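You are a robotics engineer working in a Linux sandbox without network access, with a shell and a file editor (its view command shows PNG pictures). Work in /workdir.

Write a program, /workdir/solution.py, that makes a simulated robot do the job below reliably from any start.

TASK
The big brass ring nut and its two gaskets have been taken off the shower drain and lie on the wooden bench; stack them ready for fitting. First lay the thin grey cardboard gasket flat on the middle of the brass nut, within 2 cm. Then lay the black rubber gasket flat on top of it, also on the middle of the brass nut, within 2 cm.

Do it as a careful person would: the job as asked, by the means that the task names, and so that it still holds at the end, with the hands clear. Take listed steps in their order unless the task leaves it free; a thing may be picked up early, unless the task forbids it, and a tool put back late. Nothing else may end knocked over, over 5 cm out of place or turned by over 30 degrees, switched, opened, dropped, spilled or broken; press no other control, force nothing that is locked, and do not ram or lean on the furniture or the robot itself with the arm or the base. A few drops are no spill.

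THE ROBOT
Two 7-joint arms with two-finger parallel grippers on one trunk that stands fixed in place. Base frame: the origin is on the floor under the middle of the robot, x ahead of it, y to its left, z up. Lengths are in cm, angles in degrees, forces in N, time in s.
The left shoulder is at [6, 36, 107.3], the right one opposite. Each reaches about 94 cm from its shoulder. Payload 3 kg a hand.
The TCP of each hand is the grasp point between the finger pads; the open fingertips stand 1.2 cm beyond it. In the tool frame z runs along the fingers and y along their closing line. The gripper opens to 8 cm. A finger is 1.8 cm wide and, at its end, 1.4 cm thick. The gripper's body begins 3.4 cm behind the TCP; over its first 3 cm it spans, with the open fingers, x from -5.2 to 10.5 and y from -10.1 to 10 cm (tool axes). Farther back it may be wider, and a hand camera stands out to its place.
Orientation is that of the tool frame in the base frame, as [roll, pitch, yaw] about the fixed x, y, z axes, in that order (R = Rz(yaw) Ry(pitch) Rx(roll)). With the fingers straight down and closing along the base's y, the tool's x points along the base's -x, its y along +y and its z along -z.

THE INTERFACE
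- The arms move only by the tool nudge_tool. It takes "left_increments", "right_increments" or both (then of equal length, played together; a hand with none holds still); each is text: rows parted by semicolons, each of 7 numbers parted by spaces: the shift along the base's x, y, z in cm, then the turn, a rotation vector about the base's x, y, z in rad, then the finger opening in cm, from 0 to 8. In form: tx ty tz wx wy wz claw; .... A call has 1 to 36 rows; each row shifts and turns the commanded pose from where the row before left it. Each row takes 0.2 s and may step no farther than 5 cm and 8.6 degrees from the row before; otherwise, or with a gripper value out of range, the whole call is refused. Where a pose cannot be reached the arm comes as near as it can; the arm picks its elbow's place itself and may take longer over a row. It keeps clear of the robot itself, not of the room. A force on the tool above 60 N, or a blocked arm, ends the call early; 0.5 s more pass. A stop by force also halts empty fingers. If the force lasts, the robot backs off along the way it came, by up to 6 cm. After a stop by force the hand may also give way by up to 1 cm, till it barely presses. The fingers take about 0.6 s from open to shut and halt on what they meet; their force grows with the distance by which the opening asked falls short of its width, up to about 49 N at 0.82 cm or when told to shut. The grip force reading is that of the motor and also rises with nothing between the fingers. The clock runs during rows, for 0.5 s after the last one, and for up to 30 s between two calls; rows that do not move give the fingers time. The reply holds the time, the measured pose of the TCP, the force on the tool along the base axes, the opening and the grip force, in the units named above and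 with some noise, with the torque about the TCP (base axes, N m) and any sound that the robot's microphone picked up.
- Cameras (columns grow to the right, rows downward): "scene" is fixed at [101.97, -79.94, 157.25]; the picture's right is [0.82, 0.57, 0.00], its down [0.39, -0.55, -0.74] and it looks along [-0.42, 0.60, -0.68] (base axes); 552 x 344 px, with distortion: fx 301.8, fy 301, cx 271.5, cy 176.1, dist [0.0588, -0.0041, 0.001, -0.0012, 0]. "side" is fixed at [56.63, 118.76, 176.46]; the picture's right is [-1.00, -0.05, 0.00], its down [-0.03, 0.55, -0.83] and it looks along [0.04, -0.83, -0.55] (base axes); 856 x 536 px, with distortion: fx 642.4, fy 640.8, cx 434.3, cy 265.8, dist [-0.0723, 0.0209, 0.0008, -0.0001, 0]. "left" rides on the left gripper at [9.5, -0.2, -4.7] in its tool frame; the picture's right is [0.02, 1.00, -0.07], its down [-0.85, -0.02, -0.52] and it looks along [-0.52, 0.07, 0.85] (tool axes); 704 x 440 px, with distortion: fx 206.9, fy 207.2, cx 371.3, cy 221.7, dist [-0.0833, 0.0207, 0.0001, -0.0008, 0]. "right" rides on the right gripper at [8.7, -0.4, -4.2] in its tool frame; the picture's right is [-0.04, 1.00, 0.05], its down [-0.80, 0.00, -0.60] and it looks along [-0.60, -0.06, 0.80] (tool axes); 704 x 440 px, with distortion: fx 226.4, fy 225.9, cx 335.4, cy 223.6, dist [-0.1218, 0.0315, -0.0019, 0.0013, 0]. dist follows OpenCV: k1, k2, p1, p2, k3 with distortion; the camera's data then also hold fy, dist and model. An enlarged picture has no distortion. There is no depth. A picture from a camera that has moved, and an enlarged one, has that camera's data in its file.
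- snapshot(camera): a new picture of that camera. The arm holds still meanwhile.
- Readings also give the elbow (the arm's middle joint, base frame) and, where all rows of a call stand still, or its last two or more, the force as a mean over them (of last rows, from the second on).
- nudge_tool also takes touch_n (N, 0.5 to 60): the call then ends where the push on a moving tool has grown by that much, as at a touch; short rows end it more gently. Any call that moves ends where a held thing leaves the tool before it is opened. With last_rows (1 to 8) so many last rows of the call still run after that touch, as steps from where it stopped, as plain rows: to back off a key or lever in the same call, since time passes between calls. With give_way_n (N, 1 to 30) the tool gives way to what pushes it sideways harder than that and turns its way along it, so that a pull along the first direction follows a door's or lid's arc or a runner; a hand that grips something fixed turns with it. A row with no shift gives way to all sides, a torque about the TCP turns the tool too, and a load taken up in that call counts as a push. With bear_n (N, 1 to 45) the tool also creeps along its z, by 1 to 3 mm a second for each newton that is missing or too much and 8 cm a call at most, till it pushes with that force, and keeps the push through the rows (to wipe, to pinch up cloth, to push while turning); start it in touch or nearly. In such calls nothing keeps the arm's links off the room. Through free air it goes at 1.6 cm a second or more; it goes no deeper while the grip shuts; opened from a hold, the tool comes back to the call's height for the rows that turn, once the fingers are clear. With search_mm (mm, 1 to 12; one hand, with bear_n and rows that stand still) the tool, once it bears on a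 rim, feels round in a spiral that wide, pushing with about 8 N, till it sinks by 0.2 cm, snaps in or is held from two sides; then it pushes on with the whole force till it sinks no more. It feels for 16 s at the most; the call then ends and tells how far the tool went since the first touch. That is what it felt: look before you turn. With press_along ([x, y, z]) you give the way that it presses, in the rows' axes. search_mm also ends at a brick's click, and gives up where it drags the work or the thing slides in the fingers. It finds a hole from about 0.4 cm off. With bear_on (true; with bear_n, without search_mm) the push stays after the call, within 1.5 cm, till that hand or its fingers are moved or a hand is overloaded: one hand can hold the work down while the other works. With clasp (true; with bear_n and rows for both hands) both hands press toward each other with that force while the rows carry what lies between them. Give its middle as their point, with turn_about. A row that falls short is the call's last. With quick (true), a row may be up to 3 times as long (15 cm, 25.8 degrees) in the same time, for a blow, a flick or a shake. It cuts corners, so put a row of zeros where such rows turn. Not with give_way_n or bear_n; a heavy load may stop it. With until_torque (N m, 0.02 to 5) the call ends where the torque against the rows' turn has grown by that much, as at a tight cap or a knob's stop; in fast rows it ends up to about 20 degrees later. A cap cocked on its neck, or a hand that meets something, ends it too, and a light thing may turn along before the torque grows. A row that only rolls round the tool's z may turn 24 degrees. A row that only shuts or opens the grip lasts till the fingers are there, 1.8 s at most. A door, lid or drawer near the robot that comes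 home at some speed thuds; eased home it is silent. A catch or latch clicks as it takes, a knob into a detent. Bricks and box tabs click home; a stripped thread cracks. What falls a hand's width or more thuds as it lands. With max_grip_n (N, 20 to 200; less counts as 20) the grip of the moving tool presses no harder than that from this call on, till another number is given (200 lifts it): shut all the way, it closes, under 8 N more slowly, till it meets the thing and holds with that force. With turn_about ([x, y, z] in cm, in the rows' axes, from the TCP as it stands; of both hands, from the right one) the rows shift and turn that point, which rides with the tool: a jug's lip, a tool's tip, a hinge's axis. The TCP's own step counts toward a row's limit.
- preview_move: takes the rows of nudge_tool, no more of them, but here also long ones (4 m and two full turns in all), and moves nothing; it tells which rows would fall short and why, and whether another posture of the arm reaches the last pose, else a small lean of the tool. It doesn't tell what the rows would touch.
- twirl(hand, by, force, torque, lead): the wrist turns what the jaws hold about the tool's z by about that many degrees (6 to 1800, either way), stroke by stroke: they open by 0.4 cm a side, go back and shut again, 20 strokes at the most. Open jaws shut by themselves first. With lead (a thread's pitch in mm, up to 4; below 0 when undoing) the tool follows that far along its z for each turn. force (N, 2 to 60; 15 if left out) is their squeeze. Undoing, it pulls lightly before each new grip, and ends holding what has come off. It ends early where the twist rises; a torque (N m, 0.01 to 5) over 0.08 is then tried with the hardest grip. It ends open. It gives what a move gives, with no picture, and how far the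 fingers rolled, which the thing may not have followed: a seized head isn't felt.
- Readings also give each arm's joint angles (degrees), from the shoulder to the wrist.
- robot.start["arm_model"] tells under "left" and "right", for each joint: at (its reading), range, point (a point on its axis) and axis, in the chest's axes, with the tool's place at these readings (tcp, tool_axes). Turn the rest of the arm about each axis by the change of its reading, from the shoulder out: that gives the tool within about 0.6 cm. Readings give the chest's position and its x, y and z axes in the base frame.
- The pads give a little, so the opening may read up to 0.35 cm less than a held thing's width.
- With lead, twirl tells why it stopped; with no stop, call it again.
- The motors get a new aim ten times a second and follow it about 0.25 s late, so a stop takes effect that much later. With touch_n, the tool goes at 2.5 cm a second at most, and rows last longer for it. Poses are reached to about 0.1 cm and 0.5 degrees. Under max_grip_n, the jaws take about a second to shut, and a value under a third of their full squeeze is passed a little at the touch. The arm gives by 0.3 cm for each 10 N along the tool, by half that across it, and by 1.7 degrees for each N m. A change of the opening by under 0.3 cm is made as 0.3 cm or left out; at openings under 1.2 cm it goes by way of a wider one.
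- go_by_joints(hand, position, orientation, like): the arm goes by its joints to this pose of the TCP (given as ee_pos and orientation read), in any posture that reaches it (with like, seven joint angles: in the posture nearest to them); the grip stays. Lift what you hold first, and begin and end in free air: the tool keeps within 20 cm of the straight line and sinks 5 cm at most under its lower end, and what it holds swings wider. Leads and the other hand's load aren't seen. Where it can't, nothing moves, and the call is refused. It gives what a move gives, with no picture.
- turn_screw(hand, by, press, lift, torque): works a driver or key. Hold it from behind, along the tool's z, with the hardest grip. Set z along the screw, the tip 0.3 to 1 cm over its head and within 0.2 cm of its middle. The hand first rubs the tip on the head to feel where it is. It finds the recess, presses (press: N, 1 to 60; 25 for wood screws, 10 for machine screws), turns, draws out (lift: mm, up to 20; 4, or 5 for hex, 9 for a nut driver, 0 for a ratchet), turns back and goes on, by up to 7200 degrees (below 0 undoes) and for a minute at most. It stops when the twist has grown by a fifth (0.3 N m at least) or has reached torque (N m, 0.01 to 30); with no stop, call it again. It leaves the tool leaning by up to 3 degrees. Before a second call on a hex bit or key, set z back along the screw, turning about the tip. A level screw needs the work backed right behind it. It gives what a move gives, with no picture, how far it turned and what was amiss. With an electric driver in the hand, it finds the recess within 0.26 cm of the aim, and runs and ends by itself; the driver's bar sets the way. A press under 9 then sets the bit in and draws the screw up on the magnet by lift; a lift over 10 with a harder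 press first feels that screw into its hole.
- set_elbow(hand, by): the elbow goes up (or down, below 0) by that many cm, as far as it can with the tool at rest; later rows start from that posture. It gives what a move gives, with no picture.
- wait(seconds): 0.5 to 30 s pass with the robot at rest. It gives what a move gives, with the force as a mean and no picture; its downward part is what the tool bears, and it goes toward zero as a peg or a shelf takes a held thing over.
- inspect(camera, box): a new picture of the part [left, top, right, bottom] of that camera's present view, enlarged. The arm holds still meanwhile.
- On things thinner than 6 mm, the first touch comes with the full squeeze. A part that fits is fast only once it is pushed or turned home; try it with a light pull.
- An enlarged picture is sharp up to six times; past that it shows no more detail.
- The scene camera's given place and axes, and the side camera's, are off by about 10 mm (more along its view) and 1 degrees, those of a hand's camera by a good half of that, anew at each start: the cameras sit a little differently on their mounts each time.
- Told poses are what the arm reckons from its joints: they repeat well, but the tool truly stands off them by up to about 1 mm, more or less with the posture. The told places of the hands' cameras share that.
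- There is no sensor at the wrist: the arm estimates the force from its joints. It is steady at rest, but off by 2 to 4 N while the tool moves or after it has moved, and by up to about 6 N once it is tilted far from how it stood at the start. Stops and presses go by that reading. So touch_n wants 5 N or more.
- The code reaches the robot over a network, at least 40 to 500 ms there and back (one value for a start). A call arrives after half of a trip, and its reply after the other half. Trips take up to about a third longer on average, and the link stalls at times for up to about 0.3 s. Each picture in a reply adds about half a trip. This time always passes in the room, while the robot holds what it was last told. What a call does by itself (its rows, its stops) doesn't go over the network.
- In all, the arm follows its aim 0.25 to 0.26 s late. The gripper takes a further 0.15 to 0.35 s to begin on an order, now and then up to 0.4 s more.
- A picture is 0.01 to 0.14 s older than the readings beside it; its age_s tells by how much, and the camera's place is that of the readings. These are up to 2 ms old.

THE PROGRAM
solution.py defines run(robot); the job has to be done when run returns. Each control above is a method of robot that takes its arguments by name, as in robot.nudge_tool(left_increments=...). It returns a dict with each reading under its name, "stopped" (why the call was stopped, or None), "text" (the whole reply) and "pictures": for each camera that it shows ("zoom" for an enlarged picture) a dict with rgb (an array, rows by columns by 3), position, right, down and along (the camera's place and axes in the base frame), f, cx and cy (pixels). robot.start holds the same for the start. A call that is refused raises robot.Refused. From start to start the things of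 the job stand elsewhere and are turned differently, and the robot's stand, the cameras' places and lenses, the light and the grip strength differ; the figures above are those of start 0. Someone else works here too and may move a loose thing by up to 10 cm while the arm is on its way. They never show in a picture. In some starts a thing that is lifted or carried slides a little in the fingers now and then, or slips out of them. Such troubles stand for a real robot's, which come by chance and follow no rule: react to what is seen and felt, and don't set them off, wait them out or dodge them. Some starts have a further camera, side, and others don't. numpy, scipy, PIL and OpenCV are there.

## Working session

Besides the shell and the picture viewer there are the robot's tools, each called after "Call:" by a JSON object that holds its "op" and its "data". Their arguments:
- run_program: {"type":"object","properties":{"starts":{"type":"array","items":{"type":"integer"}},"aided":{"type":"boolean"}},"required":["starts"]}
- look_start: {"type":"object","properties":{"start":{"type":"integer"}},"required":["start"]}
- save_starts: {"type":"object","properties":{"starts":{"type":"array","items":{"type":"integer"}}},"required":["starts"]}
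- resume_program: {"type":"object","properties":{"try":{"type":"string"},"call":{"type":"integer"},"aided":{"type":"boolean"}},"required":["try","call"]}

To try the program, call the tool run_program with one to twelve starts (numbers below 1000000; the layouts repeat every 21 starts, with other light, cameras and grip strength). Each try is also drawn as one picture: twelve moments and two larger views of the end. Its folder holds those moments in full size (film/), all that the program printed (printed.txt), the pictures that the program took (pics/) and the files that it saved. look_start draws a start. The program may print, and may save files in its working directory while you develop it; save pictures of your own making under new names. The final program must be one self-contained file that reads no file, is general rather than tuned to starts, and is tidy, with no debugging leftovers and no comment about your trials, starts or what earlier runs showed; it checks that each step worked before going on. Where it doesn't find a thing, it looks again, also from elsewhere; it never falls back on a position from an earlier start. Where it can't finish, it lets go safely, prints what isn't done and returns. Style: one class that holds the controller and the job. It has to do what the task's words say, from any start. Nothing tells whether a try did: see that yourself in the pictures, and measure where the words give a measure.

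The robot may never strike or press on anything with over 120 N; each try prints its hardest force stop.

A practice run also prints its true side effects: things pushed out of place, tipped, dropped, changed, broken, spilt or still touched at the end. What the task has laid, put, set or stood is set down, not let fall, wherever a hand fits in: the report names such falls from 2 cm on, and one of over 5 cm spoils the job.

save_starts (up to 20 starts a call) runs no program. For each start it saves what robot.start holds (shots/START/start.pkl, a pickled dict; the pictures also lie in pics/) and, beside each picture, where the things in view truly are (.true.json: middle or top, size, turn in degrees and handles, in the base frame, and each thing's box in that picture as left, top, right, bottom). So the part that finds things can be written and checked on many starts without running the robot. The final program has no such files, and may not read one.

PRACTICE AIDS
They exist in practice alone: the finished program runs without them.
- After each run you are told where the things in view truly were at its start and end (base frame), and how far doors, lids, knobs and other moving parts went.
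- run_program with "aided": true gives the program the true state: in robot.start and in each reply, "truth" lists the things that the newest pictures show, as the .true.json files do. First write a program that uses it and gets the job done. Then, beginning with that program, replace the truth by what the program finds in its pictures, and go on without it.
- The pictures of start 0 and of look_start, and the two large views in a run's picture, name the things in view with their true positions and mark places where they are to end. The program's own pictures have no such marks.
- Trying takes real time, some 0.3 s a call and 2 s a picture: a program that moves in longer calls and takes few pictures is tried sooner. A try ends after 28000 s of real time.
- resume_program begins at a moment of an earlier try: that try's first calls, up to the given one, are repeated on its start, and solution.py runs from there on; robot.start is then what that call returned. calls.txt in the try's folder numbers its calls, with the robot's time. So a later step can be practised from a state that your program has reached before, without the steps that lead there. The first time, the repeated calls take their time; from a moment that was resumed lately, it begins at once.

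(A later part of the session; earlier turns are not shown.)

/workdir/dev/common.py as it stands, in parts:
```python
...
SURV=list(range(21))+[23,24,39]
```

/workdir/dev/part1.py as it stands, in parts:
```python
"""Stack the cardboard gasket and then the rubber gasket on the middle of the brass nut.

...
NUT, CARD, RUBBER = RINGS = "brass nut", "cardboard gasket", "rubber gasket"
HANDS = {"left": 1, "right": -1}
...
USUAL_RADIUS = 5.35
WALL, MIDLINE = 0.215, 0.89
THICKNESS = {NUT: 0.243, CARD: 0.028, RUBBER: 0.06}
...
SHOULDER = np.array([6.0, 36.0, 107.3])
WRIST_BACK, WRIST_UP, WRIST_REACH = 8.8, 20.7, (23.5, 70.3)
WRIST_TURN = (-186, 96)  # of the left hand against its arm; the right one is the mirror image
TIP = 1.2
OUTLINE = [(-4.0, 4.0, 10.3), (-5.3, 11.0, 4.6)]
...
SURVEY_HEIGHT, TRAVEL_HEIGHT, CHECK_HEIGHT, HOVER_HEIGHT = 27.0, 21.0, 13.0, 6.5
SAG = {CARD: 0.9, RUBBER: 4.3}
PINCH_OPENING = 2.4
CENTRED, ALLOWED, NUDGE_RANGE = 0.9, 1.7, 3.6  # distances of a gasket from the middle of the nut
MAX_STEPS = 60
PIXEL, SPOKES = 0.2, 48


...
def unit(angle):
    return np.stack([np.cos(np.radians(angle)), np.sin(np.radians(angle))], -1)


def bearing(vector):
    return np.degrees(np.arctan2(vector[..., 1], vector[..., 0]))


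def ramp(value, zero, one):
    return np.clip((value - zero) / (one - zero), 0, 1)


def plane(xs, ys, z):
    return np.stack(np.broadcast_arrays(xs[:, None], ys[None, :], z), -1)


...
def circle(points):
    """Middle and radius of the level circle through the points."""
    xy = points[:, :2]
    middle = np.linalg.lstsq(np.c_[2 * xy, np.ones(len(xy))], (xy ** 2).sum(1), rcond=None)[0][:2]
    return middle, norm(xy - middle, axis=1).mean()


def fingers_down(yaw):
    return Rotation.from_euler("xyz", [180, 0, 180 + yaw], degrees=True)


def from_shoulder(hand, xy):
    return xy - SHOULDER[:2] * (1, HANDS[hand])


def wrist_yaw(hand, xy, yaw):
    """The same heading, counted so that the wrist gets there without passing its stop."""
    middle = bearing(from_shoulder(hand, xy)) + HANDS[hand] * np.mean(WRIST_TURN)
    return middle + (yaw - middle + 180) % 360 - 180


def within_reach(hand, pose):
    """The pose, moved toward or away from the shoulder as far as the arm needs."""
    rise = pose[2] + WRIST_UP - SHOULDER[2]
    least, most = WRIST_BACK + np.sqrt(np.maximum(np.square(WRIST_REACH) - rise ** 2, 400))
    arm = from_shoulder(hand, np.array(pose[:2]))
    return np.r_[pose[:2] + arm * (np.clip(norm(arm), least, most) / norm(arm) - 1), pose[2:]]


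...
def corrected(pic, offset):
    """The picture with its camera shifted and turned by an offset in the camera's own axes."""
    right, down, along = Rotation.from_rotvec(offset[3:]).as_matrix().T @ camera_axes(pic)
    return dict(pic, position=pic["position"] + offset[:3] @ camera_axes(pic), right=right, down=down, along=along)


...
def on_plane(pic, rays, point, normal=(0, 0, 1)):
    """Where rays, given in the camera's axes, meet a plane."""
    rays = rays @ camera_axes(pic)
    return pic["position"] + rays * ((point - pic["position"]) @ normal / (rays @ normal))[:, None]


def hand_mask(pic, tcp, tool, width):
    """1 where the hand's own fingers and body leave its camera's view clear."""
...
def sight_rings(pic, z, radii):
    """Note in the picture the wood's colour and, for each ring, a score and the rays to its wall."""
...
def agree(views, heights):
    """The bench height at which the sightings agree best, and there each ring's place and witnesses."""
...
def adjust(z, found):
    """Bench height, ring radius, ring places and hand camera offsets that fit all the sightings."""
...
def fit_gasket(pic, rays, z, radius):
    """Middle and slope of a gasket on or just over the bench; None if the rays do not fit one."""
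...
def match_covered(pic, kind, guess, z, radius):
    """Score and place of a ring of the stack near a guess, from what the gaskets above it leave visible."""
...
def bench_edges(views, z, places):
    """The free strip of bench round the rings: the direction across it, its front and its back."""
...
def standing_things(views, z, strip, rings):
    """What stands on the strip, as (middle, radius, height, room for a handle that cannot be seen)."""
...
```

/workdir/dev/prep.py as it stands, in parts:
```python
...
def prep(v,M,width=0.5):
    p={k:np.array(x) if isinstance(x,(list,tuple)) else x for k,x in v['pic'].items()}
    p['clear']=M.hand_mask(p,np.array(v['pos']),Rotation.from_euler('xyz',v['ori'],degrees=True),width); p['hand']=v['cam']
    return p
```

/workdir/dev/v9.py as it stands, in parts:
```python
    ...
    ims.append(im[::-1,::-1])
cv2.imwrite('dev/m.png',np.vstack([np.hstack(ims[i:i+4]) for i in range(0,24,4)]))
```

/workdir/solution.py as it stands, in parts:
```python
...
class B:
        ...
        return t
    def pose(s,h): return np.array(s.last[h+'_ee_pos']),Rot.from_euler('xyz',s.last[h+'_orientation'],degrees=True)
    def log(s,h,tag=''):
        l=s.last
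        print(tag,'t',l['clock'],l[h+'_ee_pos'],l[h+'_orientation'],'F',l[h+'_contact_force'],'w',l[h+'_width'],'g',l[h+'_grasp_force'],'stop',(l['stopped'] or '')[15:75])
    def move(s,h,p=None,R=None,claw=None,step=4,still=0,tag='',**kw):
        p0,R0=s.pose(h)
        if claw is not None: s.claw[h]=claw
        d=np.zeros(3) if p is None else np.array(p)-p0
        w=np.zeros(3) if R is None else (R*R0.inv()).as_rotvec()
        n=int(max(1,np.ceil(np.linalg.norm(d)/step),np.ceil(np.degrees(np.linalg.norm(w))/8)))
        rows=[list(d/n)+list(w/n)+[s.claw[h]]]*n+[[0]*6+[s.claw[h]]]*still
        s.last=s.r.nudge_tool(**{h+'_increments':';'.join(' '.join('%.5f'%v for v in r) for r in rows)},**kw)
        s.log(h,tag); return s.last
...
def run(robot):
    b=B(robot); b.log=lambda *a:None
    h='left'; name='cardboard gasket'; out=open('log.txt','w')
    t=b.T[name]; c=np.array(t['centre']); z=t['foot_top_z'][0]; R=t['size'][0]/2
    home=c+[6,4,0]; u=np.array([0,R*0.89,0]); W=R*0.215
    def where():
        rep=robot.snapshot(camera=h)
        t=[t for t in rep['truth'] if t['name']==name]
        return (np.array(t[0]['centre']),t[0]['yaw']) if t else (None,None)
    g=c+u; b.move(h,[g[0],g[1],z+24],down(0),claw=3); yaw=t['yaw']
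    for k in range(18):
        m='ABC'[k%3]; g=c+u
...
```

```bash
cd /workdir; cat > dev/part2.py <<'E'

# ---------------------------------------------------------------- route finding

def cheapest_route(carry, take, rest, goals):
    """First leg of the cheapest way to a goal cell, as (grip, yaw, row, column) indices.

    carry is the cost of each held state for a cm of travel, take that of starting in it and
    rest that of setting the gasket down from it, or of picking it up again with it.
    """
    held = np.arange(carry.size).reshape(carry.shape)
    lying = carry.size + np.arange(goals.size).reshape(goals.shape)
    source = carry.size + goals.size
    links = [(source, held, take), (held, lying, rest)]
    for step in itertools.product((-1, 0, 1), repeat=3):
        if step > (0, 0, 0):
            a, b = ((..., *[slice(max(0, way * s), n + min(0, way * s)) for s, n in zip(step, carry.shape[1:])])
                    for way in (-1, 1))
            links.append((held[a], held[b], (carry[a] + carry[b]) / 2 * GRID * norm(np.multiply(step, (3, 1, 1)))))
    tail, head, cost = np.hstack([np.reshape(np.broadcast_arrays(*link), (3, -1)) for link in links])
    usable = np.isfinite(cost)
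    graph = sparse.csr_matrix((cost[usable], (np.int32(tail[usable]), np.int32(head[usable]))), (source + 1,) * 2)
    total, previous = dijkstra(graph, directed=False, indices=source, return_predecessors=True)
    ends = lying[goals & np.isfinite(total[lying])]
    if not ends.size:
        return None
    nodes = [ends[total[ends].argmin()]]
    while previous[nodes[-1]] != source:
        nodes.append(previous[nodes[-1]])
    return np.unravel_index(list(itertools.takewhile(lambda node: node < carry.size, nodes[::-1])), carry.shape)


class GasketStacker:
    """Drives the two arms and does the job."""

    def __init__(self, robot):
        self.robot, self.readings = robot, robot.start
        self.claw = dict.fromkeys(HANDS, 0.5)
        self.camera_offsets = dict.fromkeys(HANDS, np.zeros(6))
        # The bench's height as the cameras see it (at first a mere guess) and as the fingers feel it.
        self.bench, self.felt_bench = min(self.pose(hand)[2] for hand in HANDS) - 22, None
        self.radius, self.strip, self.things, self.map_is_good = USUAL_RADIUS, None, [], False
        self.places = {}
        self.heights = dict.fromkeys(RINGS, 0.0)
        self.slopes = dict.fromkeys(RINGS, np.zeros(2))
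        self.nudges = dict.fromkeys(RINGS, 0)
        self.last_moved = None

    # ------------------------------------------------------------ controller

    def tool(self, hand):
        return Rotation.from_euler("xyz", self.readings[hand + "_orientation"], degrees=True)

    def pose(self, hand):
        tcp = np.array(self.readings[hand + "_ee_pos"])
        return np.r_[tcp, wrist_yaw(hand, tcp[:2], bearing(self.tool(hand).apply([-1, 0, 0])))]

    def level(self, height):
        """The TCP's z when the fingertips are that high over the bench."""
        return (self.felt_bench or self.bench) + TIP + height

    def holds(self, hand):
        width = self.readings[hand + "_width"]
        return self.readings[hand + "_grasp_force"] > 5 and abs(width - WALL * self.radius) < 0.3

    def move(self, hand, poses=(), step=4.5, claw=None, still=0, **options):
        """Go through the poses by step cm a row, then rest for some rows. False if the move was stopped."""
        self.claw[hand] = claw or self.claw[hand]
        path = np.array([self.pose(hand), *poses])
        gaps = np.diff(path, axis=0)
        times = np.r_[0, np.maximum(norm(gaps[:, :3], axis=1) / step, abs(gaps[:, 3]) / 7.5).cumsum()]
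        ticks = np.linspace(0, times[-1], int(np.ceil(times[-1])) + 1)
        x, y, z, yaw = (np.diff(np.interp(ticks, times, column)) for column in path.T)
        rows = np.c_[x, y, z, 0 * x, 0 * y, np.radians(yaw)]
        rows[:1, 3:5] = (fingers_down(path[0, 3]) * self.tool(hand).inv()).as_rotvec()[:2].clip(-0.04, 0.04)
        rows = [" ".join(f"{value:.4f}" for value in (*row, self.claw[hand])) for row in (*rows, *np.zeros((still, 6)))]
        for first in range(0, len(rows), 36):
            self.readings = self.robot.nudge_tool(**{hand + "_increments": ";".join(rows[first:first + 36])}, **options)
            if self.readings["stopped"]:
                return False
        return True

    def rise(self, hand, z, step=4.5):
        x, y, now, yaw = self.pose(hand)
        return now > z - 0.5 or self.move(hand, [within_reach(hand, (x, y, z, yaw))], step)

    def travel(self, hand, x, y, z, yaw, claw=None):
        """Take an empty hand to a pose above everything on the bench."""
        goal = within_reach(hand, (x, y, z, yaw))
        if abs(goal - self.pose(hand)).max() < 1 and claw in (None, self.claw[hand]):
            return
        for _ in range(3):
            if self.rise(hand, z) and self.move(hand, [goal], claw=claw):
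                return
        raise RuntimeError(f"the {hand} arm is blocked")

    def park(self, hand):
        self.travel(hand, 38, 62 * HANDS[hand], self.bench + TIP + SURVEY_HEIGHT, 0)

    def go_over(self, hand, xy, yaw, height, claw):
        for other in set(HANDS) - {hand}:
            self.park(other)
        self.travel(hand, *xy, self.level(height), yaw, claw)

    def descend(self, hand, xy, yaw, height):
        """Go down through what should be free air; a touch on the way shows that the map is wrong."""
        free = self.move(hand, [(*xy, self.level(height), yaw)], step=0.5, touch_n=10)
        self.map_is_good &= free
        return free and norm(self.pose(hand)[:2] - xy) < 0.5

    def picture(self, hand, sizes=range(-1, 4)):
        """A new picture from the hand's camera, searched for rings of about the expected size."""
        pic = dict(self.robot.snapshot(camera=hand)["pictures"][hand], hand=hand)
        pic.update({key: np.array(pic[key], float) for key in ("position", "right", "down", "along")})
        pic = corrected(dict(pic, rgb=np.ascontiguousarray(pic["rgb"], np.uint8)), self.camera_offsets[hand])
        pic["clear"] = hand_mask(pic, self.pose(hand)[:3], self.tool(hand), self.readings[hand + "_width"])
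        return sight_rings(pic, self.bench, self.radius * 1.06 ** np.array(sizes))

    # ------------------------------------------------------------ looking

    def viewpoints(self, sideways=(11, 35, 59)):
        """Hand, place and yaw for looks across the strip, from its front and from its back."""
        ahead, front, back = self.strip
        return [(hand, np.array([(depth - HANDS[hand] * y * ahead[1]) / ahead[0], HANDS[hand] * y]), HANDS[hand] * yaw)
                for hand in ("right", "left")
                for depth, yaw, row in ((front + 12, 0, sideways), (back - 13, -170, sideways[::-1])) for y in row]

    def tour(self, viewpoints):
        views = []
        for hand, xy, yaw in viewpoints:
            self.go_over(hand, xy, yaw, SURVEY_HEIGHT, 0.5)
            views.append(self.picture(hand, range(-2, 3)))
        return views

    def find_bench(self):
        """Look from well above the hands' first places till a ring gives the bench's height."""
        z, views = max(self.pose(hand)[2] for hand in HANDS) + 8, []
        for x, y in ((48, 28), (58, 18), (42, 45), (60, 55)):
            for hand, side in HANDS.items():
                self.travel(hand, x, side * y, z, 0)
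                views.append(self.picture(hand, range(-5, 6)))
            bench, found = agree(views, self.bench + np.arange(-16, 12, 0.5))
            if found:
                self.bench, self.radius, places, _ = adjust(bench, found)
                self.strip = bench_edges(views, self.bench, np.array([*places.values()]))
                return views
        raise RuntimeError("no ring is in sight")

    def survey(self):
        """Find the three rings, calibrate the hand cameras on them and map the bench."""
        views, found = self.find_bench(), {}
        for viewpoints in (self.viewpoints(), self.viewpoints(FURTHER_LOOKS)):
            views += self.tour(viewpoints)
            bench, found = agree(views, self.bench + np.arange(-6, 6, 0.5))
            if len(found) == len(RINGS):
                self.bench, self.radius, self.places, self.camera_offsets = adjust(bench, found)
                return self.map_bench([corrected(pic, self.camera_offsets[pic["hand"]]) for pic in views])
        raise RuntimeError("not found: " + ", ".join(kind for kind in RINGS if kind not in found))

    def map_bench(self, views):
        rings = np.array([*self.places.values()])
        self.strip = bench_edges(views, self.bench, rings)
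        self.things = standing_things(views, self.bench, self.strip, rings)
        self.map_is_good = True

    def observe(self, hand, wanted=(), held=None):
        """Take a picture and update the rings near the hand; returns those that it shows."""
        pic, seen = self.picture(hand), set()
        eye, sights = pic["position"], pic["sights"]
        card_on_nut = self.places[CARD] - self.places[NUT]

        def near(xy):
            return norm(xy - eye[:2]) < 4 + 1.3 * (eye[2] - self.bench)

        def covered(xy):
            return norm(card_on_nut) < NUDGE_RANGE and norm(xy - self.places[RUBBER]) < NUDGE_RANGE

        for kind in (RUBBER, CARD):
            score, rays = sights.get(kind, (0, None))
            expected = kind != held and (kind in wanted or near(self.places[kind]))
            fit = expected and score > 0.48 and fit_gasket(pic, rays, self.bench, self.radius)
            if fit and near(fit[0][:2]) and not (kind == CARD and covered(fit[0][:2])):
                self.places[kind], self.heights[kind], self.slopes[kind] = fit[0][:2], fit[0][2] - self.bench, fit[1]
                seen.add(kind)
        if NUT in wanted or near(self.places[NUT]):
            guesses = [self.places[kind] for kind in (NUT, *seen)]
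            if NUT in sights:
                guesses.append(circle(on_plane(pic, sights[NUT][1], [0, 0, self.bench + 0.7]))[0])
            matches = [match_covered(pic, NUT, guess, self.bench, self.radius) for guess in guesses if near(guess)]
            score, place = max(matches, key=lambda match: match[0], default=(0, None))
            if score > 0.12:
                self.places[NUT] = place
                seen.add(NUT)
        if NUT in seen and CARD not in seen and held != CARD and covered(self.places[NUT] + card_on_nut):
            score, place = match_covered(pic, CARD, self.places[NUT] + card_on_nut, self.bench, self.radius)
            if score > -0.1:
                self.places[CARD] = place
                seen.add(CARD)
        return seen

    def confirm(self, hand, *kinds):
        """See where the rings are: from where the hand is, or else from further and further off."""
        missing = set(kinds) - self.observe(hand, kinds)
        viewpoints = self.viewpoints() + self.viewpoints(FURTHER_LOOKS)
        while missing:
            if not viewpoints:
                raise RuntimeError("no longer in sight: " + ", ".join(missing))
            viewpoints.sort(key=lambda view: -abs(view[1][1] - self.places[min(missing)][1]))
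            hand, xy, yaw = viewpoints.pop()
            self.go_over(hand, xy, yaw, SURVEY_HEIGHT, 0.5)
            missing -= self.observe(hand, missing)

    def apart(self, one, other=NUT):
        return norm(self.places[one] - self.places[other])

    def seat(self, kind):
        """Height of the face that a gasket is to lie on."""
        return self.radius * sum(THICKNESS[below] for below in RINGS[:RINGS.index(kind)])

    def seated(self, kind, within):
        height = self.heights[kind] - self.seat(kind) - THICKNESS[kind] * self.radius / 2
        return kind in self.places and self.apart(kind) < within and abs(height) < 0.6 and norm(self.slopes[kind]) < 0.12

    # ------------------------------------------------------------ planning

    def grip_point(self, middle, side, yaw, inward=0.0):
        return middle + side * (MIDLINE * self.radius - inward) * unit(yaw + 90)

    def posture_costs(self, middles):
        """For each grip, yaw and place of a held ring: how awkward it is, and whether the hand hits a thing."""
        ahead, _, back = self.strip
        yaws = YAWS.reshape(-1, *[1] * (np.ndim(middles) - 1))
        tool_x, tool_y = unit(yaws + 180), unit(yaws + 90)
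        rise = max(abs(self.level(height) + WRIST_UP - SHOULDER[2]) for height in (0, CHECK_HEIGHT))
        bulk = np.max([x * (tool_x @ ahead) + box[2] * abs(tool_y @ ahead) for box in OUTLINE for x in box[:2]], 0)
        costs, blocked = [], []
        for hand, side in GRIPS:
            tcp = self.grip_point(middles, side, yaws)
            arm = from_shoulder(hand, tcp)
            out, turn = norm(arm, axis=-1) - WRIST_BACK, HANDS[hand] * (yaws - bearing(arm))
            stretch, room = np.hypot(out, rise), back + 1 - tcp @ ahead - bulk
            possible = ((out > WRIST_REACH[0]) & (stretch < WRIST_REACH[1]) & (room > 0.3)
                        & (turn > WRIST_TURN[0]) & (turn < WRIST_TURN[1]))
            hits = np.zeros(room.shape, bool)
            for middle, radius, _, handle in self.things:
                x, y = (((middle - tcp) * axis).sum(-1) for axis in (tool_x, tool_y))
                gap = np.min([np.hypot(x - x.clip(x0, x1), y - y.clip(-half, half)) for x0, x1, half in OUTLINE], 0)
                hits |= gap - radius < 0.8
                room = np.minimum(room, gap - radius - handle)
            cost = 10 * ramp(room, 4.5, 0.5) ** 2 + ramp(stretch, WRIST_REACH[1] - 3, WRIST_REACH[1])
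            costs.append(np.where(possible, cost, np.inf))
            blocked.append(hits)
        return np.array(costs), np.array(blocked)

    def pinch_costs(self, kind):
        """Cost of each grip and yaw for a gasket as it lies: both fingers need bare bench to stand on."""
        ahead, front, _ = self.strip
        cost, blocked = self.posture_costs(self.places[kind])
        span = np.linspace(-1, 1, 7) * (PINCH_OPENING / 2 + 0.5)
        fingers = np.array([[self.grip_point(self.places[kind], side, YAWS, s) for _, side in GRIPS] for s in span])
        gap = np.min([abs(norm(fingers - self.places[other], axis=-1) - MIDLINE * self.radius)
                      for other in RINGS if other != kind], (0, 1)) - WALL * self.radius / 2 - 0.9
        footing = (fingers @ ahead).min(0) - front
        return np.where(blocked, np.inf, 12 * cost + 60 * ramp(gap, 2, 0) + 600 * ramp(gap, 0.1, -1.5)
                        + 200 * ramp(footing, 1.5, -4))

    def plan(self, kind, aside, grip=None):
        """Grip and route (x, y, height, yaw of the gasket) to the nut, to a hand-over or to a free spot."""
        ahead, front, back = self.strip
        start, nut, radius = self.places[kind], self.places[NUT], self.radius
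        along = np.array([-ahead[1], ahead[0]])
        rows = np.arange(min(0, (front - nut @ ahead) // GRID), max(1, (back - radius + 2 - nut @ ahead) / GRID))
        columns = np.arange((min(0, (start - nut) @ along) - 30) // GRID, (max(0, (start - nut) @ along) + 30) / GRID)
        cells = nut + GRID * plane(rows, columns, 0)[..., :2] @ np.array([ahead, along])
        to_start, to_nut, to_other = (norm(cells - place, axis=2) for place in
                                      (start, nut, self.places[RUBBER if kind == CARD else CARD]))
        to_edge = cells @ ahead - front
        room = np.min([back - cells @ ahead + 3] + [norm(cells - t[0], axis=2) - t[1] for t in self.things], 0) - radius

        # A gasket can slip from the fingers, so it is kept low and away from the bench's edge.
        cost, blocked = self.posture_costs(cells)
        blocked |= room < 0.4
        carry = (1 + cost + 30 * blocked + 6 * ramp(room, 3, 0.4) + 30 * ramp(to_edge, 8, 0) ** 2
                 + 2 * (to_other < 2 * radius) + 2 * (to_nut < 2 * radius + 1))
        free = (to_edge > radius + 2) & (room > 3.5) & (np.minimum(to_nut, to_other) > 2 * radius + 3)
        goals = free if aside else to_nut < GRID / 2
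        rest = np.where((free | goals) & ~blocked, 25 + 12 * cost, np.inf)
        if grip:
            take = np.full((len(GRIPS), len(YAWS)), np.inf)
            take[GRIPS.index(grip)] = 10 * abs(YAWS - self.pose(grip[0])[3])
        else:
            take = self.pinch_costs(kind)
        take = take[..., None, None] + np.where(to_start < to_start.min() + GRID / 2, 1 + 20 * to_start, np.inf)
        states = cheapest_route(carry, take, rest, goals)
        if states is None:
            raise RuntimeError(f"there is no free way for the {kind}")

        over_nut = to_nut[states[2:]] < 2 * radius + 3
        heights = SAG[kind] + np.where(over_nut, self.seat(kind) + 0.6, 0.5 if kind == RUBBER else 1.3)
        tallest = max([thing[2] for thing in self.things], default=0)
        heights[ndimage.binary_dilation(blocked[states])] = tallest + SAG[kind] + 1
        route = np.c_[cells[states[2:]], heights, YAWS[states[1]]]
        return GRIPS[states[0][0]], route

    # ------------------------------------------------------------ the job

    def pinch(self, kind, grip, yaw):
        """Stand the fingertips on the bench either side of the gasket's wall and close them gently."""
        hand, side = grip
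        xy, doubt = self.grip_point(self.places[kind], side, yaw), 0.7 if self.felt_bench else 2.6
        if not self.descend(hand, xy, yaw, doubt) or self.move(hand, [(*xy, self.level(-doubt), yaw)], 0.15, touch_n=6):
            return False
        self.move(hand, still=3, bear_n=8)
        if self.felt_bench and self.pose(hand)[2] > self.level(0.3):
            return False
        self.move(hand, claw=WALL * self.radius - 0.17, still=4, max_grip_n=20, bear_n=8)
        self.last_moved = kind
        if self.holds(hand):
            self.felt_bench = self.pose(hand)[2] - TIP
        return self.holds(hand)

    def follow(self, kind, grip, route):
        """Carry a gasket along a route, climbing before and sinking after each of its higher parts."""
        hand, side = grip
        x, y, z, yaw = self.pose(hand)
        poses = [(x, y, z, yaw)]
        for *middle, height, heading in route:
            pose = (*self.grip_point(middle, side, heading), self.level(height), heading)
            lower, higher = sorted((poses[-1], pose), key=lambda p: p[2])
            poses += [(*lower[:2], higher[2], lower[3]), pose]
        arrived = self.rise(hand, min(poses[1][2], z + 6.5), 1.2) and self.move(hand, poses[1:], 2.8)
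        x, y, _, yaw = self.pose(hand)
        self.places[kind] = self.grip_point((x, y), -side, yaw)
        return arrived and norm(self.places[kind] - route[-1, :2]) < 1.5

    def set_down(self, kind, grip, middle, seat):
        """Lower a gasket onto its seat, on an arc about its far side, which may hang and land first."""
        hand, side = grip
        _, _, z, yaw = self.pose(hand)
        length, poses = (1 + MIDLINE) * self.radius, []
        for height in np.linspace(z - self.level(seat), 0.2, 6):
            inward = length - np.sqrt(length ** 2 - min(height, SAG[kind]) ** 2)
            poses.append((*self.grip_point(middle, side, yaw, inward), self.level(seat + height), yaw))
        self.move(hand, poses, 0.5, touch_n=7)

    def deliver(self, kind, grip, route, aside):
        """Take a held gasket to the route's end, making sure of the nut before it is laid there."""
        hand = grip[0]
        for _ in range(5):
            onto_nut = norm(route[-1, :2] - self.places[NUT]) < GRID
            arrived = self.follow(kind, grip, route)
            if not self.holds(hand):
                return
            if not arrived:
                aside, self.map_is_good = True, False
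            elif not onto_nut:
                return self.set_down(kind, grip, route[-1, :2], 0)
            elif NUT not in self.observe(hand, [NUT], kind) or (kind == RUBBER and not self.seated(CARD, ALLOWED)):
                aside = True
            elif self.apart(kind) < 1.5:
                return self.set_down(kind, grip, self.places[NUT], self.seat(kind))
            route = self.plan(kind, aside, grip)[1]
        raise RuntimeError(f"the {kind} could not be carried on")

    def let_go(self, hand):
        self.move(hand, claw=PINCH_OPENING, still=3)
        self.rise(hand, self.level(CHECK_HEIGHT), 2.5)

    def bring(self, kind, aside=False):
        """One attempt to lay a gasket on the nut, or out of its way; ends with a look at the outcome."""
        grip, route = self.plan(kind, aside)
        (hand, side), yaw, before = grip, route[0, 3], dict(self.places)
        xy = self.grip_point(self.places[kind], side, yaw)
        self.go_over(hand, xy, yaw, TRAVEL_HEIGHT, PINCH_OPENING)
        if self.descend(hand, xy, yaw, HOVER_HEIGHT) and kind in self.observe(hand, [kind]):
            if all(norm(self.places[ring] - before[ring]) < 1 for ring in RINGS) and self.pinch(kind, grip, yaw):
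                self.nudges[kind] = 0
                self.deliver(kind, grip, route, aside)
        self.let_go(hand)
        at_nut = self.apart(kind) < 3 * self.radius
        self.confirm(hand, *(RINGS[:RINGS.index(kind) + 1] if at_nut else [kind]))

    def nudge(self, kind):
        """Centre a gasket that lies askew on the nut: the jaws close loosely round both their walls."""
        self.nudges[kind] += 1
        nut, offset, wall = self.places[NUT], self.apart(kind), WALL * self.radius
        cost, blocked = self.posture_costs(nut)
        facing = np.array([side * unit(YAWS + 90) @ unit(bearing(nut - self.places[kind])) for _, side in GRIPS])
        cost = np.where(blocked, np.inf, cost - 40 * (abs(facing) if offset < ALLOWED else facing))
        if not np.isfinite(cost.min()):
            raise RuntimeError("the nut is out of reach")
        grip, turn = np.unravel_index(cost.argmin(), cost.shape)
        (hand, side), yaw = GRIPS[grip], YAWS[turn]
        xy, height = self.grip_point(nut, side, yaw, max(0, offset - 2.6)), self.seat(CARD) - 0.6
        self.go_over(hand, xy, yaw, TRAVEL_HEIGHT, min(8, wall + 2 * offset + 1.6))
        ready = self.descend(hand, xy, yaw, HOVER_HEIGHT + 2) and NUT in self.observe(hand, [NUT])
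        if ready and norm(self.places[NUT] - nut) < 0.6 and self.descend(hand, xy, yaw, height):
            self.move(hand, [(*self.grip_point(nut, side, yaw), self.level(height), yaw)], 0.5)
            for claw in np.linspace(self.claw[hand], wall + 0.35, 3 + int(offset))[1:]:
                self.move(hand, claw=claw, still=1, max_grip_n=20)
        self.move(hand, claw=max(self.claw[hand], PINCH_OPENING), still=3)
        self.rise(hand, self.level(CHECK_HEIGHT), 2.5)
        self.confirm(hand, NUT, CARD, kind)

    def next_step(self):
        """Do what the stack needs next; False once it is finished."""
        rubber_on = self.apart(RUBBER) < NUDGE_RANGE
        within = {kind: ALLOWED if self.nudges[kind] > 1 else CENTRED + 0.3 * rubber_on for kind in RINGS}
        if not self.map_is_good:
            self.map_bench(self.tour(self.viewpoints()))
        elif not self.seated(CARD, within[CARD]):
            in_the_way = (self.apart(RUBBER) < 2 * self.radius
                          or self.last_moved == RUBBER and self.apart(RUBBER, CARD) < 2 * self.radius)
            if self.apart(CARD) < NUDGE_RANGE and (rubber_on or not in_the_way):
                self.nudge(CARD)
            elif in_the_way:
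                self.bring(RUBBER, aside=not self.seated(CARD, ALLOWED))
            else:
                self.bring(CARD)
        elif self.seated(RUBBER, within[RUBBER]):
            return False
        elif rubber_on:
            self.nudge(RUBBER)
        else:
            self.bring(RUBBER)
        return True

    def withdraw(self):
        """Set down whatever is still held and take both hands clear."""
        for hand in HANDS:
            if self.holds(hand):
                x, y, _, yaw = self.pose(hand)
                self.descend(hand, np.array([x, y]), yaw, 0.2)
                self.let_go(hand)
            self.park(hand)

    def run(self):
        try:
            self.survey()
            for _ in range(MAX_STEPS):
                if not self.next_step():
                    break
        except (RuntimeError, self.robot.Refused) as trouble:
            print("Stopped:", trouble)
        try:
            self.withdraw()
        except (RuntimeError, self.robot.Refused) as trouble:
            print("The hands could not be taken clear:", trouble)
        for kind in (CARD, RUBBER):
            if self.seated(kind, ALLOWED):
                print(f"The {kind} lies flat, {self.apart(kind):.1f} cm from the middle of the nut.")
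            else:
                print(f"Not done: the {kind} does not lie flat on the middle of the nut.")


def run(robot):
    GasketStacker(robot).run()
E
python3 - <<'E'
s=open('/workdir/dev/part1.py').read()
s=s.replace('''PIXEL, SPOKES = 0.2, 48
''','''FURTHER_LOOKS = (0, 23, 47, 72)
PIXEL, SPOKES = 0.2, 48

# The planner's states: a hand and the side of the ring that it grips, its yaw, and a grid of places.
GRIPS = list(itertools.product(HANDS, (1, -1)))
YAWS = np.arange(-255, 256, 15)
GRID = 1.5
''')
open('/workdir/dev/part1.py','w').write(s)
E
cat > dev/debug.py <<'E'


import time as _time, pickle as _pickle, traceback as _tb
_TN={CARD:'cardboard gasket',NUT:'brass lock nut',RUBBER:'flat rubber gasket'}
def _f(a): return np.round(np.asarray(a,float),1).tolist()
class _Spy:
    def __init__(s,r): s.r=r; s.start=r.start; s.Refused=r.Refused; s.T={}; s.n=0
    def __getattr__(s,k):
        def call(**kw):
            s.n+=1; rep=getattr(s.r,k)(**kw)
            if k=='snapshot':
                t=rep.get('truth') or []
                if isinstance(t,dict): t=t.get('things',[])
                s.T={x['name']:x for x in t}
            return rep
        return call
class Dbg(GasketStacker):
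    def __init__(s,r): s.out=open('log.txt','w'); super().__init__(_Spy(r))
    def log(s,*a): print('#%d t%.0f'%(s.robot.n,s.readings['clock']),*a,file=s.out,flush=True)
    def move(s,h,poses=(),step=4.5,claw=None,still=0,**o):
        ok=super().move(h,poses,step,claw,still,**o)
        if not ok and o.get('touch_n')!=6: s.log('  STOP',s.readings['stopped'][:90],_f(s.pose(h)-[0,0,s.level(0),0]),'w',s.readings[h+'_width'],'g',s.readings[h+'_grasp_force'],o)
        elif ok and len(poses) and (norm((s.pose(h)-poses[-1])[:3])>0.4 or abs(s.pose(h)[3]-poses[-1][3])>2): s.log('  SHORT',h,_f(s.pose(h)),_f(poses[-1]),s.readings[h+'_joint angles'])
        return ok
    def picture(s,h,*a):
        p=super().picture(h,*a); s.pic=p
        _pickle.dump(dict(pic={k:v for k,v in p.items() if k not in('rgb','clear')},clear=np.packbits(p['clear']),T=s.robot.T,bench=s.bench,radius=s.radius,places=dict(s.places)),open('p%03d.pkl'%s.robot.n,'wb'))
        return p
    def map_bench(s,v):
        t=_time.process_time(); super().map_bench(v)
        s.log('map z %.2f R %.2f'%(s.bench,s.radius),{k[:4]:_f(p) for k,p in s.places.items()},'strip',_f([bearing(s.strip[0]),*s.strip[1:]]),[_f([*t_[0],*t_[1:]]) for t_ in s.things],'cpu %.1f'%(_time.process_time()-t))
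    def observe(s,h,wanted=(),held=None):
        seen=super().observe(h,wanted,held); o=[]
        for k in RINGS:
            t=s.robot.T.get(_TN[k])
            if k in seen or k in wanted or k==held:
                o.append('%s%s %s h%.1f s%.2f sc%.2f'%(k[:4],'' if k in seen else '(held)' if k==held else ' MISSING',_f(s.places[k]),s.heights[k],norm(s.slopes[k]),s.pic['sights'].get(k,[0])[0])+(' [err %.2f h%.1f tilt%s]'%(norm(s.places[k]-t['centre'][:2]),t['centre'][2]-s.level(0)+TIP,t['tilt']) if t else ''))
        s.log('  see@%.0f'%(s.pose(h)[2]-s.level(0)),' | '.join(o)); return seen
    def plan(s,kind,aside,grip=None):
        t=_time.process_time(); g,r=super().plan(kind,aside,grip)
        s.log('PLAN',kind[:4],'aside' if aside else '',g,len(r),_f(r[0]),'->',_f(r[-1]),'top %.0f'%r[:,2].max(),'edge %.1f'%((r[:,:2]@s.strip[0]).min()-s.strip[1]),'cpu %.1f'%(_time.process_time()-t)); return g,r
    def pinch(s,kind,grip,yaw):
        ok=super().pinch(kind,grip,yaw); h=grip[0]; s.log('  pinch','ok' if ok else 'MISS','z %.2f'%s.pose(h)[2],'w',s.readings[h+'_width'],'g',s.readings[h+'_grasp_force']); return ok
    def nudge(s,kind): s.log('NUDGE',kind[:4],'%.1f'%s.apart(kind)); super().nudge(kind)
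def run(robot):
    d=Dbg(robot)
    try: d.run()
    except Exception: d.log(_tb.format_exc()); raise
    d.log('END')
E
cat > dev/build.sh <<'E'
#!/bin/bash
cd /workdir; cat dev/part1.py dev/part2.py $(for x in "$@"; do echo dev/$x.py; done) > solution.py; python3 -c "import solution"; wc -l solution.py
E
chmod +x dev/build.sh; dev/build.sh debug
cat > dev/offline.py <<'E'
import sys,time; sys.path.insert(0,'dev'); sys.path.insert(0,'.')
from common import survey,SURV
import solution as M; from solution import *; from prep import *
ims=[]
for s in (map(int,sys.argv[1:]) if sys.argv[1:] else SURV[:21]):
    S=survey(s); zt=S['T']['cardboard gasket']['foot_top_z'][0]
    class Rb: start=S['start']
    G=GasketStacker(Rb); V=[sight_rings(prep(v,M),zt,5.35*1.06**np.arange(-2,3)) for v in S['views']]
    G.bench,G.radius,G.places,off=adjust(*agree(V,zt+np.arange(-6,6,.5)))
    st=bench_edges(V[:2],G.bench,np.array([*G.places.values()]))
    G.map_bench([corrected(p,off[p['hand']]) for p in V]); out=[]
    xm=G.strip[1]+15; im=np.full((200,520,3),255,np.uint8); px=lambda p:(int(260-3*p[1]),int(100-3*(p[0]-xm)))
    a=G.strip[0]; al=np.array([-a[1],a[0]])
    for d in G.strip[1:]: cv2.line(im,px(a*d+al*90),px(a*d-al*90),(0,0,0))
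    for t in G.things: cv2.circle(im,px(t[0]),int(3*t[1]),(0,0,255),-1)
    for k,p in G.places.items(): cv2.circle(im,px(p),int(3*G.radius),(0,160,255) if k==NUT else (90,90,90),2)
    for k in (CARD,RUBBER):
        for _ in range(3):
            t0=time.time(); g,r=G.plan(k,False); out.append('%s %s%+d yaw %d..%d top %.0f edge %.1f'%(k[:4],g[0][0],g[1],r[0,3],r[-1,3],r[:,2].max(),(r[:,:2]@a).min()-G.strip[1]))
            col=(0,150,0) if g[0]=='left' else (255,0,0)
            for q in r: cv2.circle(im,px(q),1,col if q[2]<10 else (255,0,255),-1)
            for q in (r[0],r[len(r)//2],r[-1]):
                tcp=G.grip_point(q[:2],g[1],q[3])
                for x0,x1,h in OUTLINE: cv2.polylines(im,[np.array([px(tcp+x*unit(q[3]+180)+y*unit(q[3]+90)) for x,y in((x0,-h),(x1,-h),(x1,h),(x0,h))])],True,col)
            G.places[k]=r[-1,:2]
            if G.apart(k)<1: break
    cv2.putText(im,str(s),(2,15),0,0.5,(0,0,0)); ims.append(im)
    print(s,np.round([bearing(st[0])-bearing(a),st[1]-G.strip[1],st[2]-G.strip[2]],1),[np.round([*t[0],*t[1:]]).astype(int).tolist() for t in G.things],' | '.join(out),flush=True)
while len(ims)%3: ims.append(ims[0]*0)
cv2.imwrite('dev/m.png',np.vstack([np.hstack(ims[i:i+3]) for i in range(0,len(ims),3)]))
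E
time python3 dev/offline.py
```

```text
914 solution.py
0 [ 0.  -2.5  1.5] [[84, 10, 3, 17, 0]] card l+1 yaw 15..15 top 2 edge 13.0 | card r-1 yaw -45..-45 top 3 edge 13.0 | rubb r-1 yaw 15..15 top 6 edge 14.5
1 [-1. -2.  0.] [[64, 10, 3, 15, 0], [63, 67, 6, 11, 0]] card l+1 yaw 15..15 top 3 edge 19.6 | rubb l-1 yaw -180..-120 top 6 edge 9.1
2 [-0.5 -1.   0.5] [[68, -30, 3, 15, 0], [59, 28, 3, 12, 0], [62, 71, 6, 18, 4]] card l+1 yaw -135..-195 top 3 edge 10.5 | rubb l-1 yaw -30..-30 top 6 edge 10.5
3 [ 0.  -2.   0.5] [[57, 20, 3, 16, 0], [60, 58, 7, 18, 4]] card l-1 yaw 30..0 top 3 edge 18.6 | rubb l-1 yaw -15..-15 top 6 edge 6.6
4 [0. 0. 0.] [[47, 56, 7, 13, 0], [56, 20, 3, 17, 0], [54, -57, 7, 18, 4]] card r-1 yaw 240..240 top 3 edge 7.5 | rubb r+1 yaw 15..15 top 6 edge 7.5
5 [-0.5 -0.5  1. ] [[63, -37, 6, 11, 0]] card r-1 yaw -15..-15 top 3 edge 7.6 | rubb r+1 yaw 0..0 top 6 edge 6.1
6 [ 0. -1.  0.] [[77, 4, 3, 13, 0], [78, -28, 3, 16, 0]] card r-1 yaw -30..-30 top 3 edge 6.9 | rubb r+1 yaw 30..30 top 6 edge 6.9
7 [ 0.5 -1.   0. ] [] card l-1 yaw -105..-105 top 2 edge 17.1 | card r-1 yaw -45..-45 top 3 edge 17.1 | rubb r-1 yaw -15..-15 top 6 edge 17.1
8 [ 0.  -1.   0.5] [[73, -23, 6, 10, 0]] card l-1 yaw 60..60 top 3 edge 5.4 | rubb r-1 yaw -30..-30 top 6 edge 8.4
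9 [ 0.5 -0.5  0.5] [[64, 29, 3, 16, 0]] card l+1 yaw 45..45 top 3 edge 2.7 | rubb r-1 yaw 45..45 top 6 edge 8.7
10 [ 0.  -0.5  3.5] [[60, -50, 3, 15, 0], [78, -44, 3, 10, 0]] card r-1 yaw 15..15 top 3 edge 5.9 | rubb r-1 yaw -75..-75 top 6 edge 11.9
11 [-0.5 -1.   0. ] [[74, -24, 3, 15, 0], [63, -20, 3, 12, 0]] card l-1 yaw -30..-30 top 3 edge 9.6 | rubb r+1 yaw 75..75 top 6 edge -0.9
12 [ 0.  -0.5  1. ] [[62, 60, 3, 10, 0]] card l-1 yaw 30..30 top 3 edge 14.7 | rubb l-1 yaw 30..30 top 6 edge 14.7
13 [-1.  -2.5  0. ] [[77, -15, 6, 11, 0], [64, 28, 3, 15, 0]] card l+1 yaw 15..15 top 3 edge 9.5 | rubb r+1 yaw 60..30 top 6 edge 3.5
14 [ 0.5 -2.  -1. ] [[81, 3, 3, 12, 0], [67, -36, 7, 18, 4]] card l-1 yaw -15..-15 top 3 edge 11.4 | rubb r+1 yaw 45..45 top 6 edge 11.4
15 [ 2. -4.  2.] [[75, -10, 6, 11, 0]] card l-1 yaw -60..-60 top 2 edge 8.0 | card r-1 yaw -45..-45 top 3 edge 2.0 | rubb r-1 yaw -15..-15 top 6 edge 8.0
16 [ 0.  -2.  -0.5] [[67, -40, 3, 13, 0]] card l-1 yaw -60..-60 top 3 edge 8.5 | rubb r-1 yaw -30..-30 top 6 edge 5.5
17 [ 0.5 -1.5 -0.5] [] card l-1 yaw 75..75 top 3 edge 4.6 | rubb r-1 yaw 0..0 top 6 edge 9.1
18 [-1.  -1.   0.5] [[69, -53, 3, 13, 0], [63, 5, 3, 11, 0], [62, 47, 7, 18, 4]] card r-1 yaw -45..-15 top 3 edge 1.1 | rubb r+1 yaw 60..90 top 6 edge 20.6
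19 [-0.5 -2.5  1.5] [[79, -29, 3, 17, 0]] card l-1 yaw 60..60 top 3 edge 9.0 | rubb r-1 yaw -45..-45 top 6 edge 9.0
20 [ 0.5 -1.5  0. ] [[78, 36, 7, 12, 0], [70, 10, 3, 17, 0], [81, 1, 3, 17, 0]] card r-1 yaw -30..-15 top 3 edge 2.7 | rubb r-1 yaw -15..-15 top 6 edge 8.7
real	3m21.918s
user	3m24.821s
sys	0m1.871s
```

View /workdir/dev/m.png

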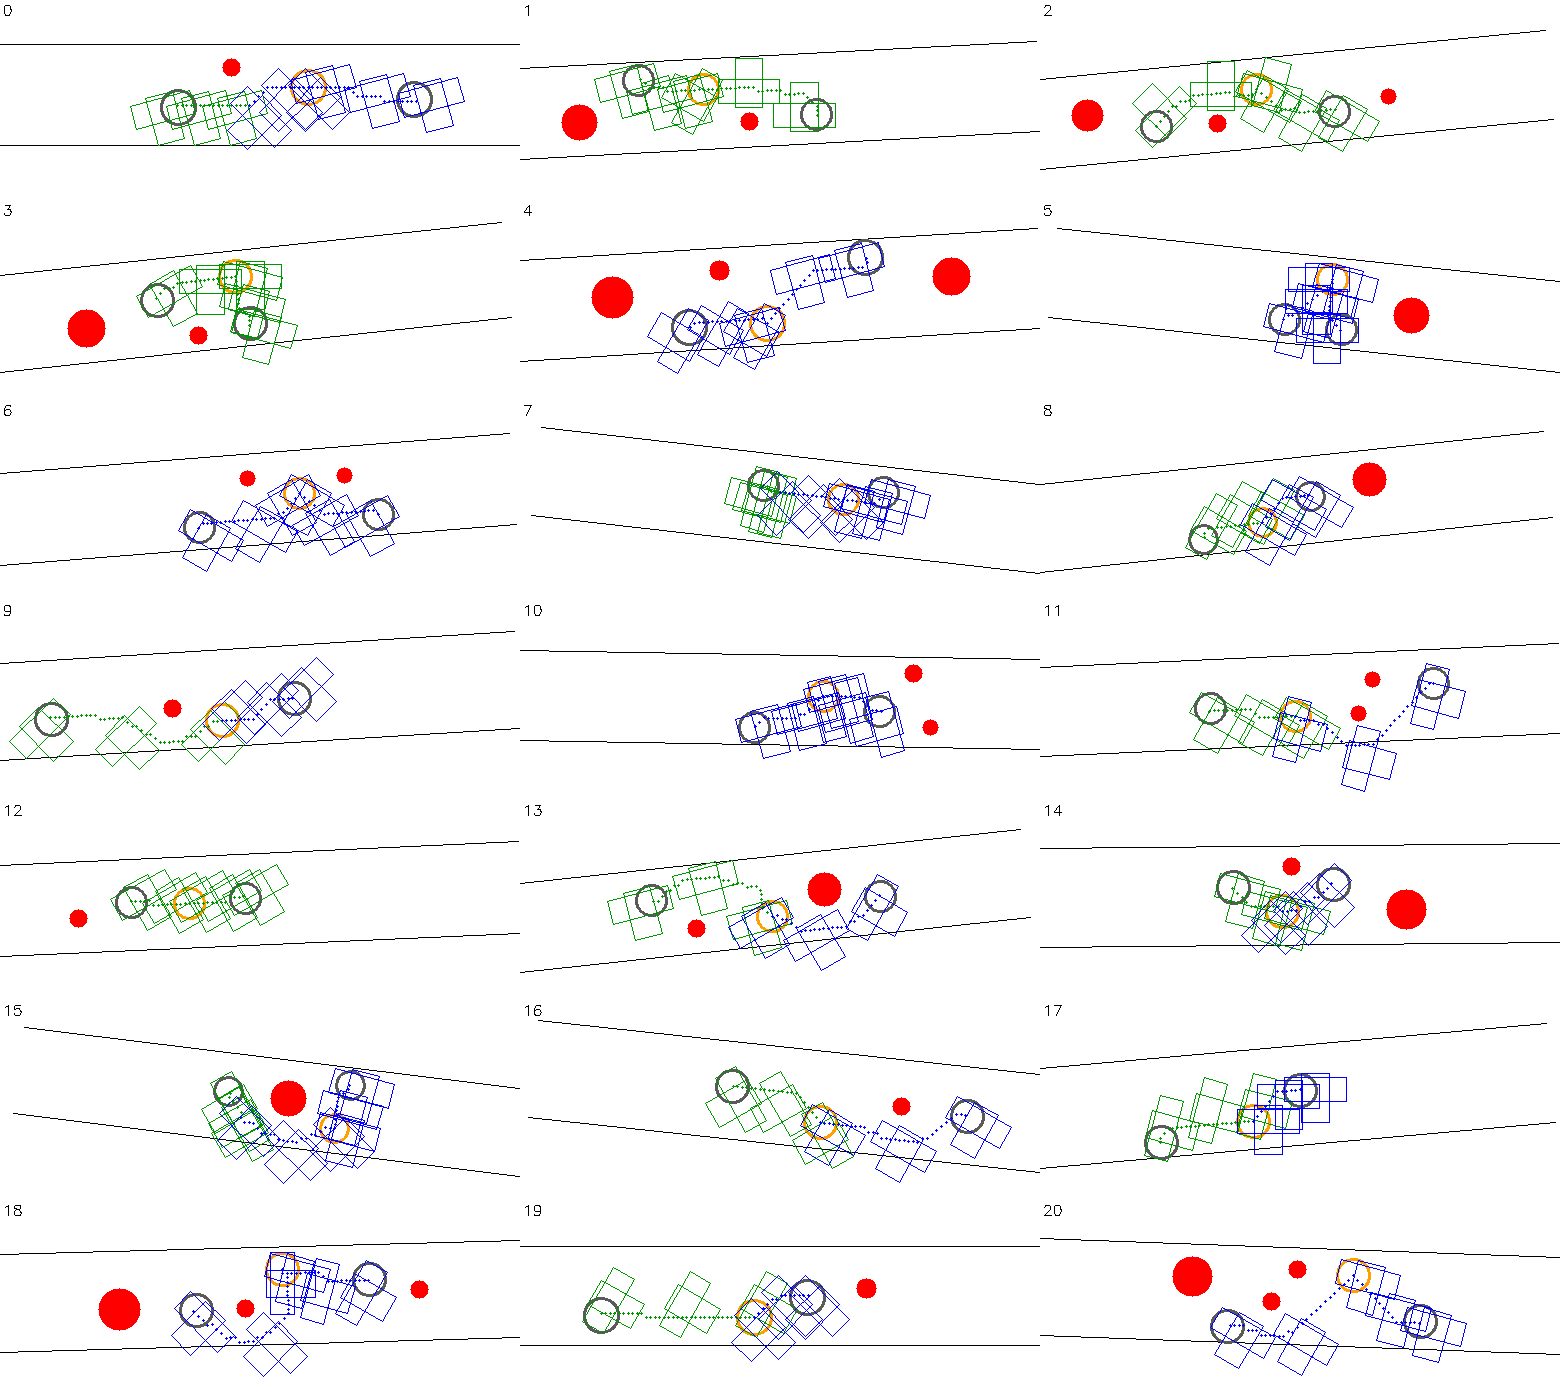

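Call:
{"op": "run_program", "data": {"starts": [19,5,0,8], "aided": true}}

```text
start 19: the program ran to its end; ended at 243 s after 103 calls; force stops 0; side effects: none; picture: runs/012_start19/film.png
truly, at the start (base frame, cm): cardboard gasket middle [69.8, 59.5, 82.6], turned -11.0 degrees; brass lock nut middle [69.0, 8.6, 83.2], turned -113.0 degrees; flat rubber gasket middle [75.9, -9.3, 82.7], turned -160.0 degrees
truly, at the end (base frame, cm): cardboard gasket middle [69.0, 9.4, 83.9], turned 23.0 degrees; brass lock nut middle [69.0, 9.2, 83.2], turned -112.0 degrees; flat rubber gasket middle [69.1, 9.3, 84.2], turned -160.0 degrees
The cardboard gasket lies flat, 0.5 cm from the middle of the nut.
The rubber gasket lies flat, 0.1 cm from the middle of the nut.

start 5: the program ran to its end; ended at 123 s after 64 calls; force stops 0; side effects: none; picture: runs/012_start5/film.png
truly, at the start (base frame, cm): cardboard gasket middle [61.1, 5.5, 78.4], turned -133.0 degrees; brass lock nut middle [75.2, -11.1, 79.0], turned -117.0 degrees; flat rubber gasket middle [57.8, -14.0, 78.5], turned 71.0 degrees; lid middle [62.2, -38.0, 88.9], turned -66.0 degrees; washing soda tub middle [62.2, -38.0, 83.7], turned -66.0 degrees
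truly, at the end (base frame, cm): cardboard gasket middle [75.1, -11.1, 79.7], turned -126.0 degrees; brass lock nut middle [75.2, -11.1, 79.0], turned -117.0 degrees; flat rubber gasket middle [75.3, -11.1, 79.9], turned 72.0 degrees; lid middle [62.2, -38.0, 88.9], turned -66.0 degrees; washing soda tub middle [62.2, -38.0, 83.7], turned -66.0 degrees
The cardboard gasket lies flat, 0.3 cm from the middle of the nut.
The rubber gasket lies flat, 0.4 cm from the middle of the nut.

start 0: the program ran to its end; ended at 239 s after 105 calls; force stops 0; side effects: none; picture: runs/012_start0/film.png
truly, at the start (base frame, cm): cardboard gasket middle [71.2, 27.1, 84.3], turned 121.0 degrees; brass lock nut middle [77.6, -16.3, 84.9], turned 126.0 degrees; flat rubber gasket middle [73.7, -51.6, 84.4], turned -110.0 degrees
truly, at the end (base frame, cm): cardboard gasket middle [77.7, -16.2, 85.7], turned 123.0 degrees; brass lock nut middle [77.6, -16.3, 84.9], turned 126.0 degrees; flat rubber gasket middle [77.5, -16.3, 86.0], turned -110.0 degrees
The cardboard gasket lies flat, 0.3 cm from the middle of the nut.
The rubber gasket lies flat, 0.2 cm from the middle of the nut.

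start 8: the program ran to its end; ended at 243 s after 103 calls; force stops 0; side effects: none; picture: runs/012_start8/film.png
truly, at the start (base frame, cm): cardboard gasket middle [53.3, 32.1, 73.7], turned -162.0 degrees; brass lock nut middle [58.9, 12.6, 74.2], turned 47.0 degrees; flat rubber gasket middle [67.6, -3.4, 73.8], turned 162.0 degrees; lid middle [73.3, -23.3, 82.9], turned 51.0 degrees; washing soda tub middle [73.3, -23.3, 78.3], turned 51.0 degrees; flat screwdriver middle [85.7, 64.3, 75.1], turned 11.0 degrees
truly, at the end (base frame, cm): cardboard gasket middle [59.4, 11.9, 74.9], turned -157.0 degrees; brass lock nut middle [59.3, 12.6, 74.2], turned 46.0 degrees; flat rubber gasket middle [59.5, 12.1, 75.1], turned 151.0 degrees
The cardboard gasket lies flat, 0.6 cm from the middle of the nut.
The rubber gasket lies flat, 0.2 cm from the middle of the nut.
```

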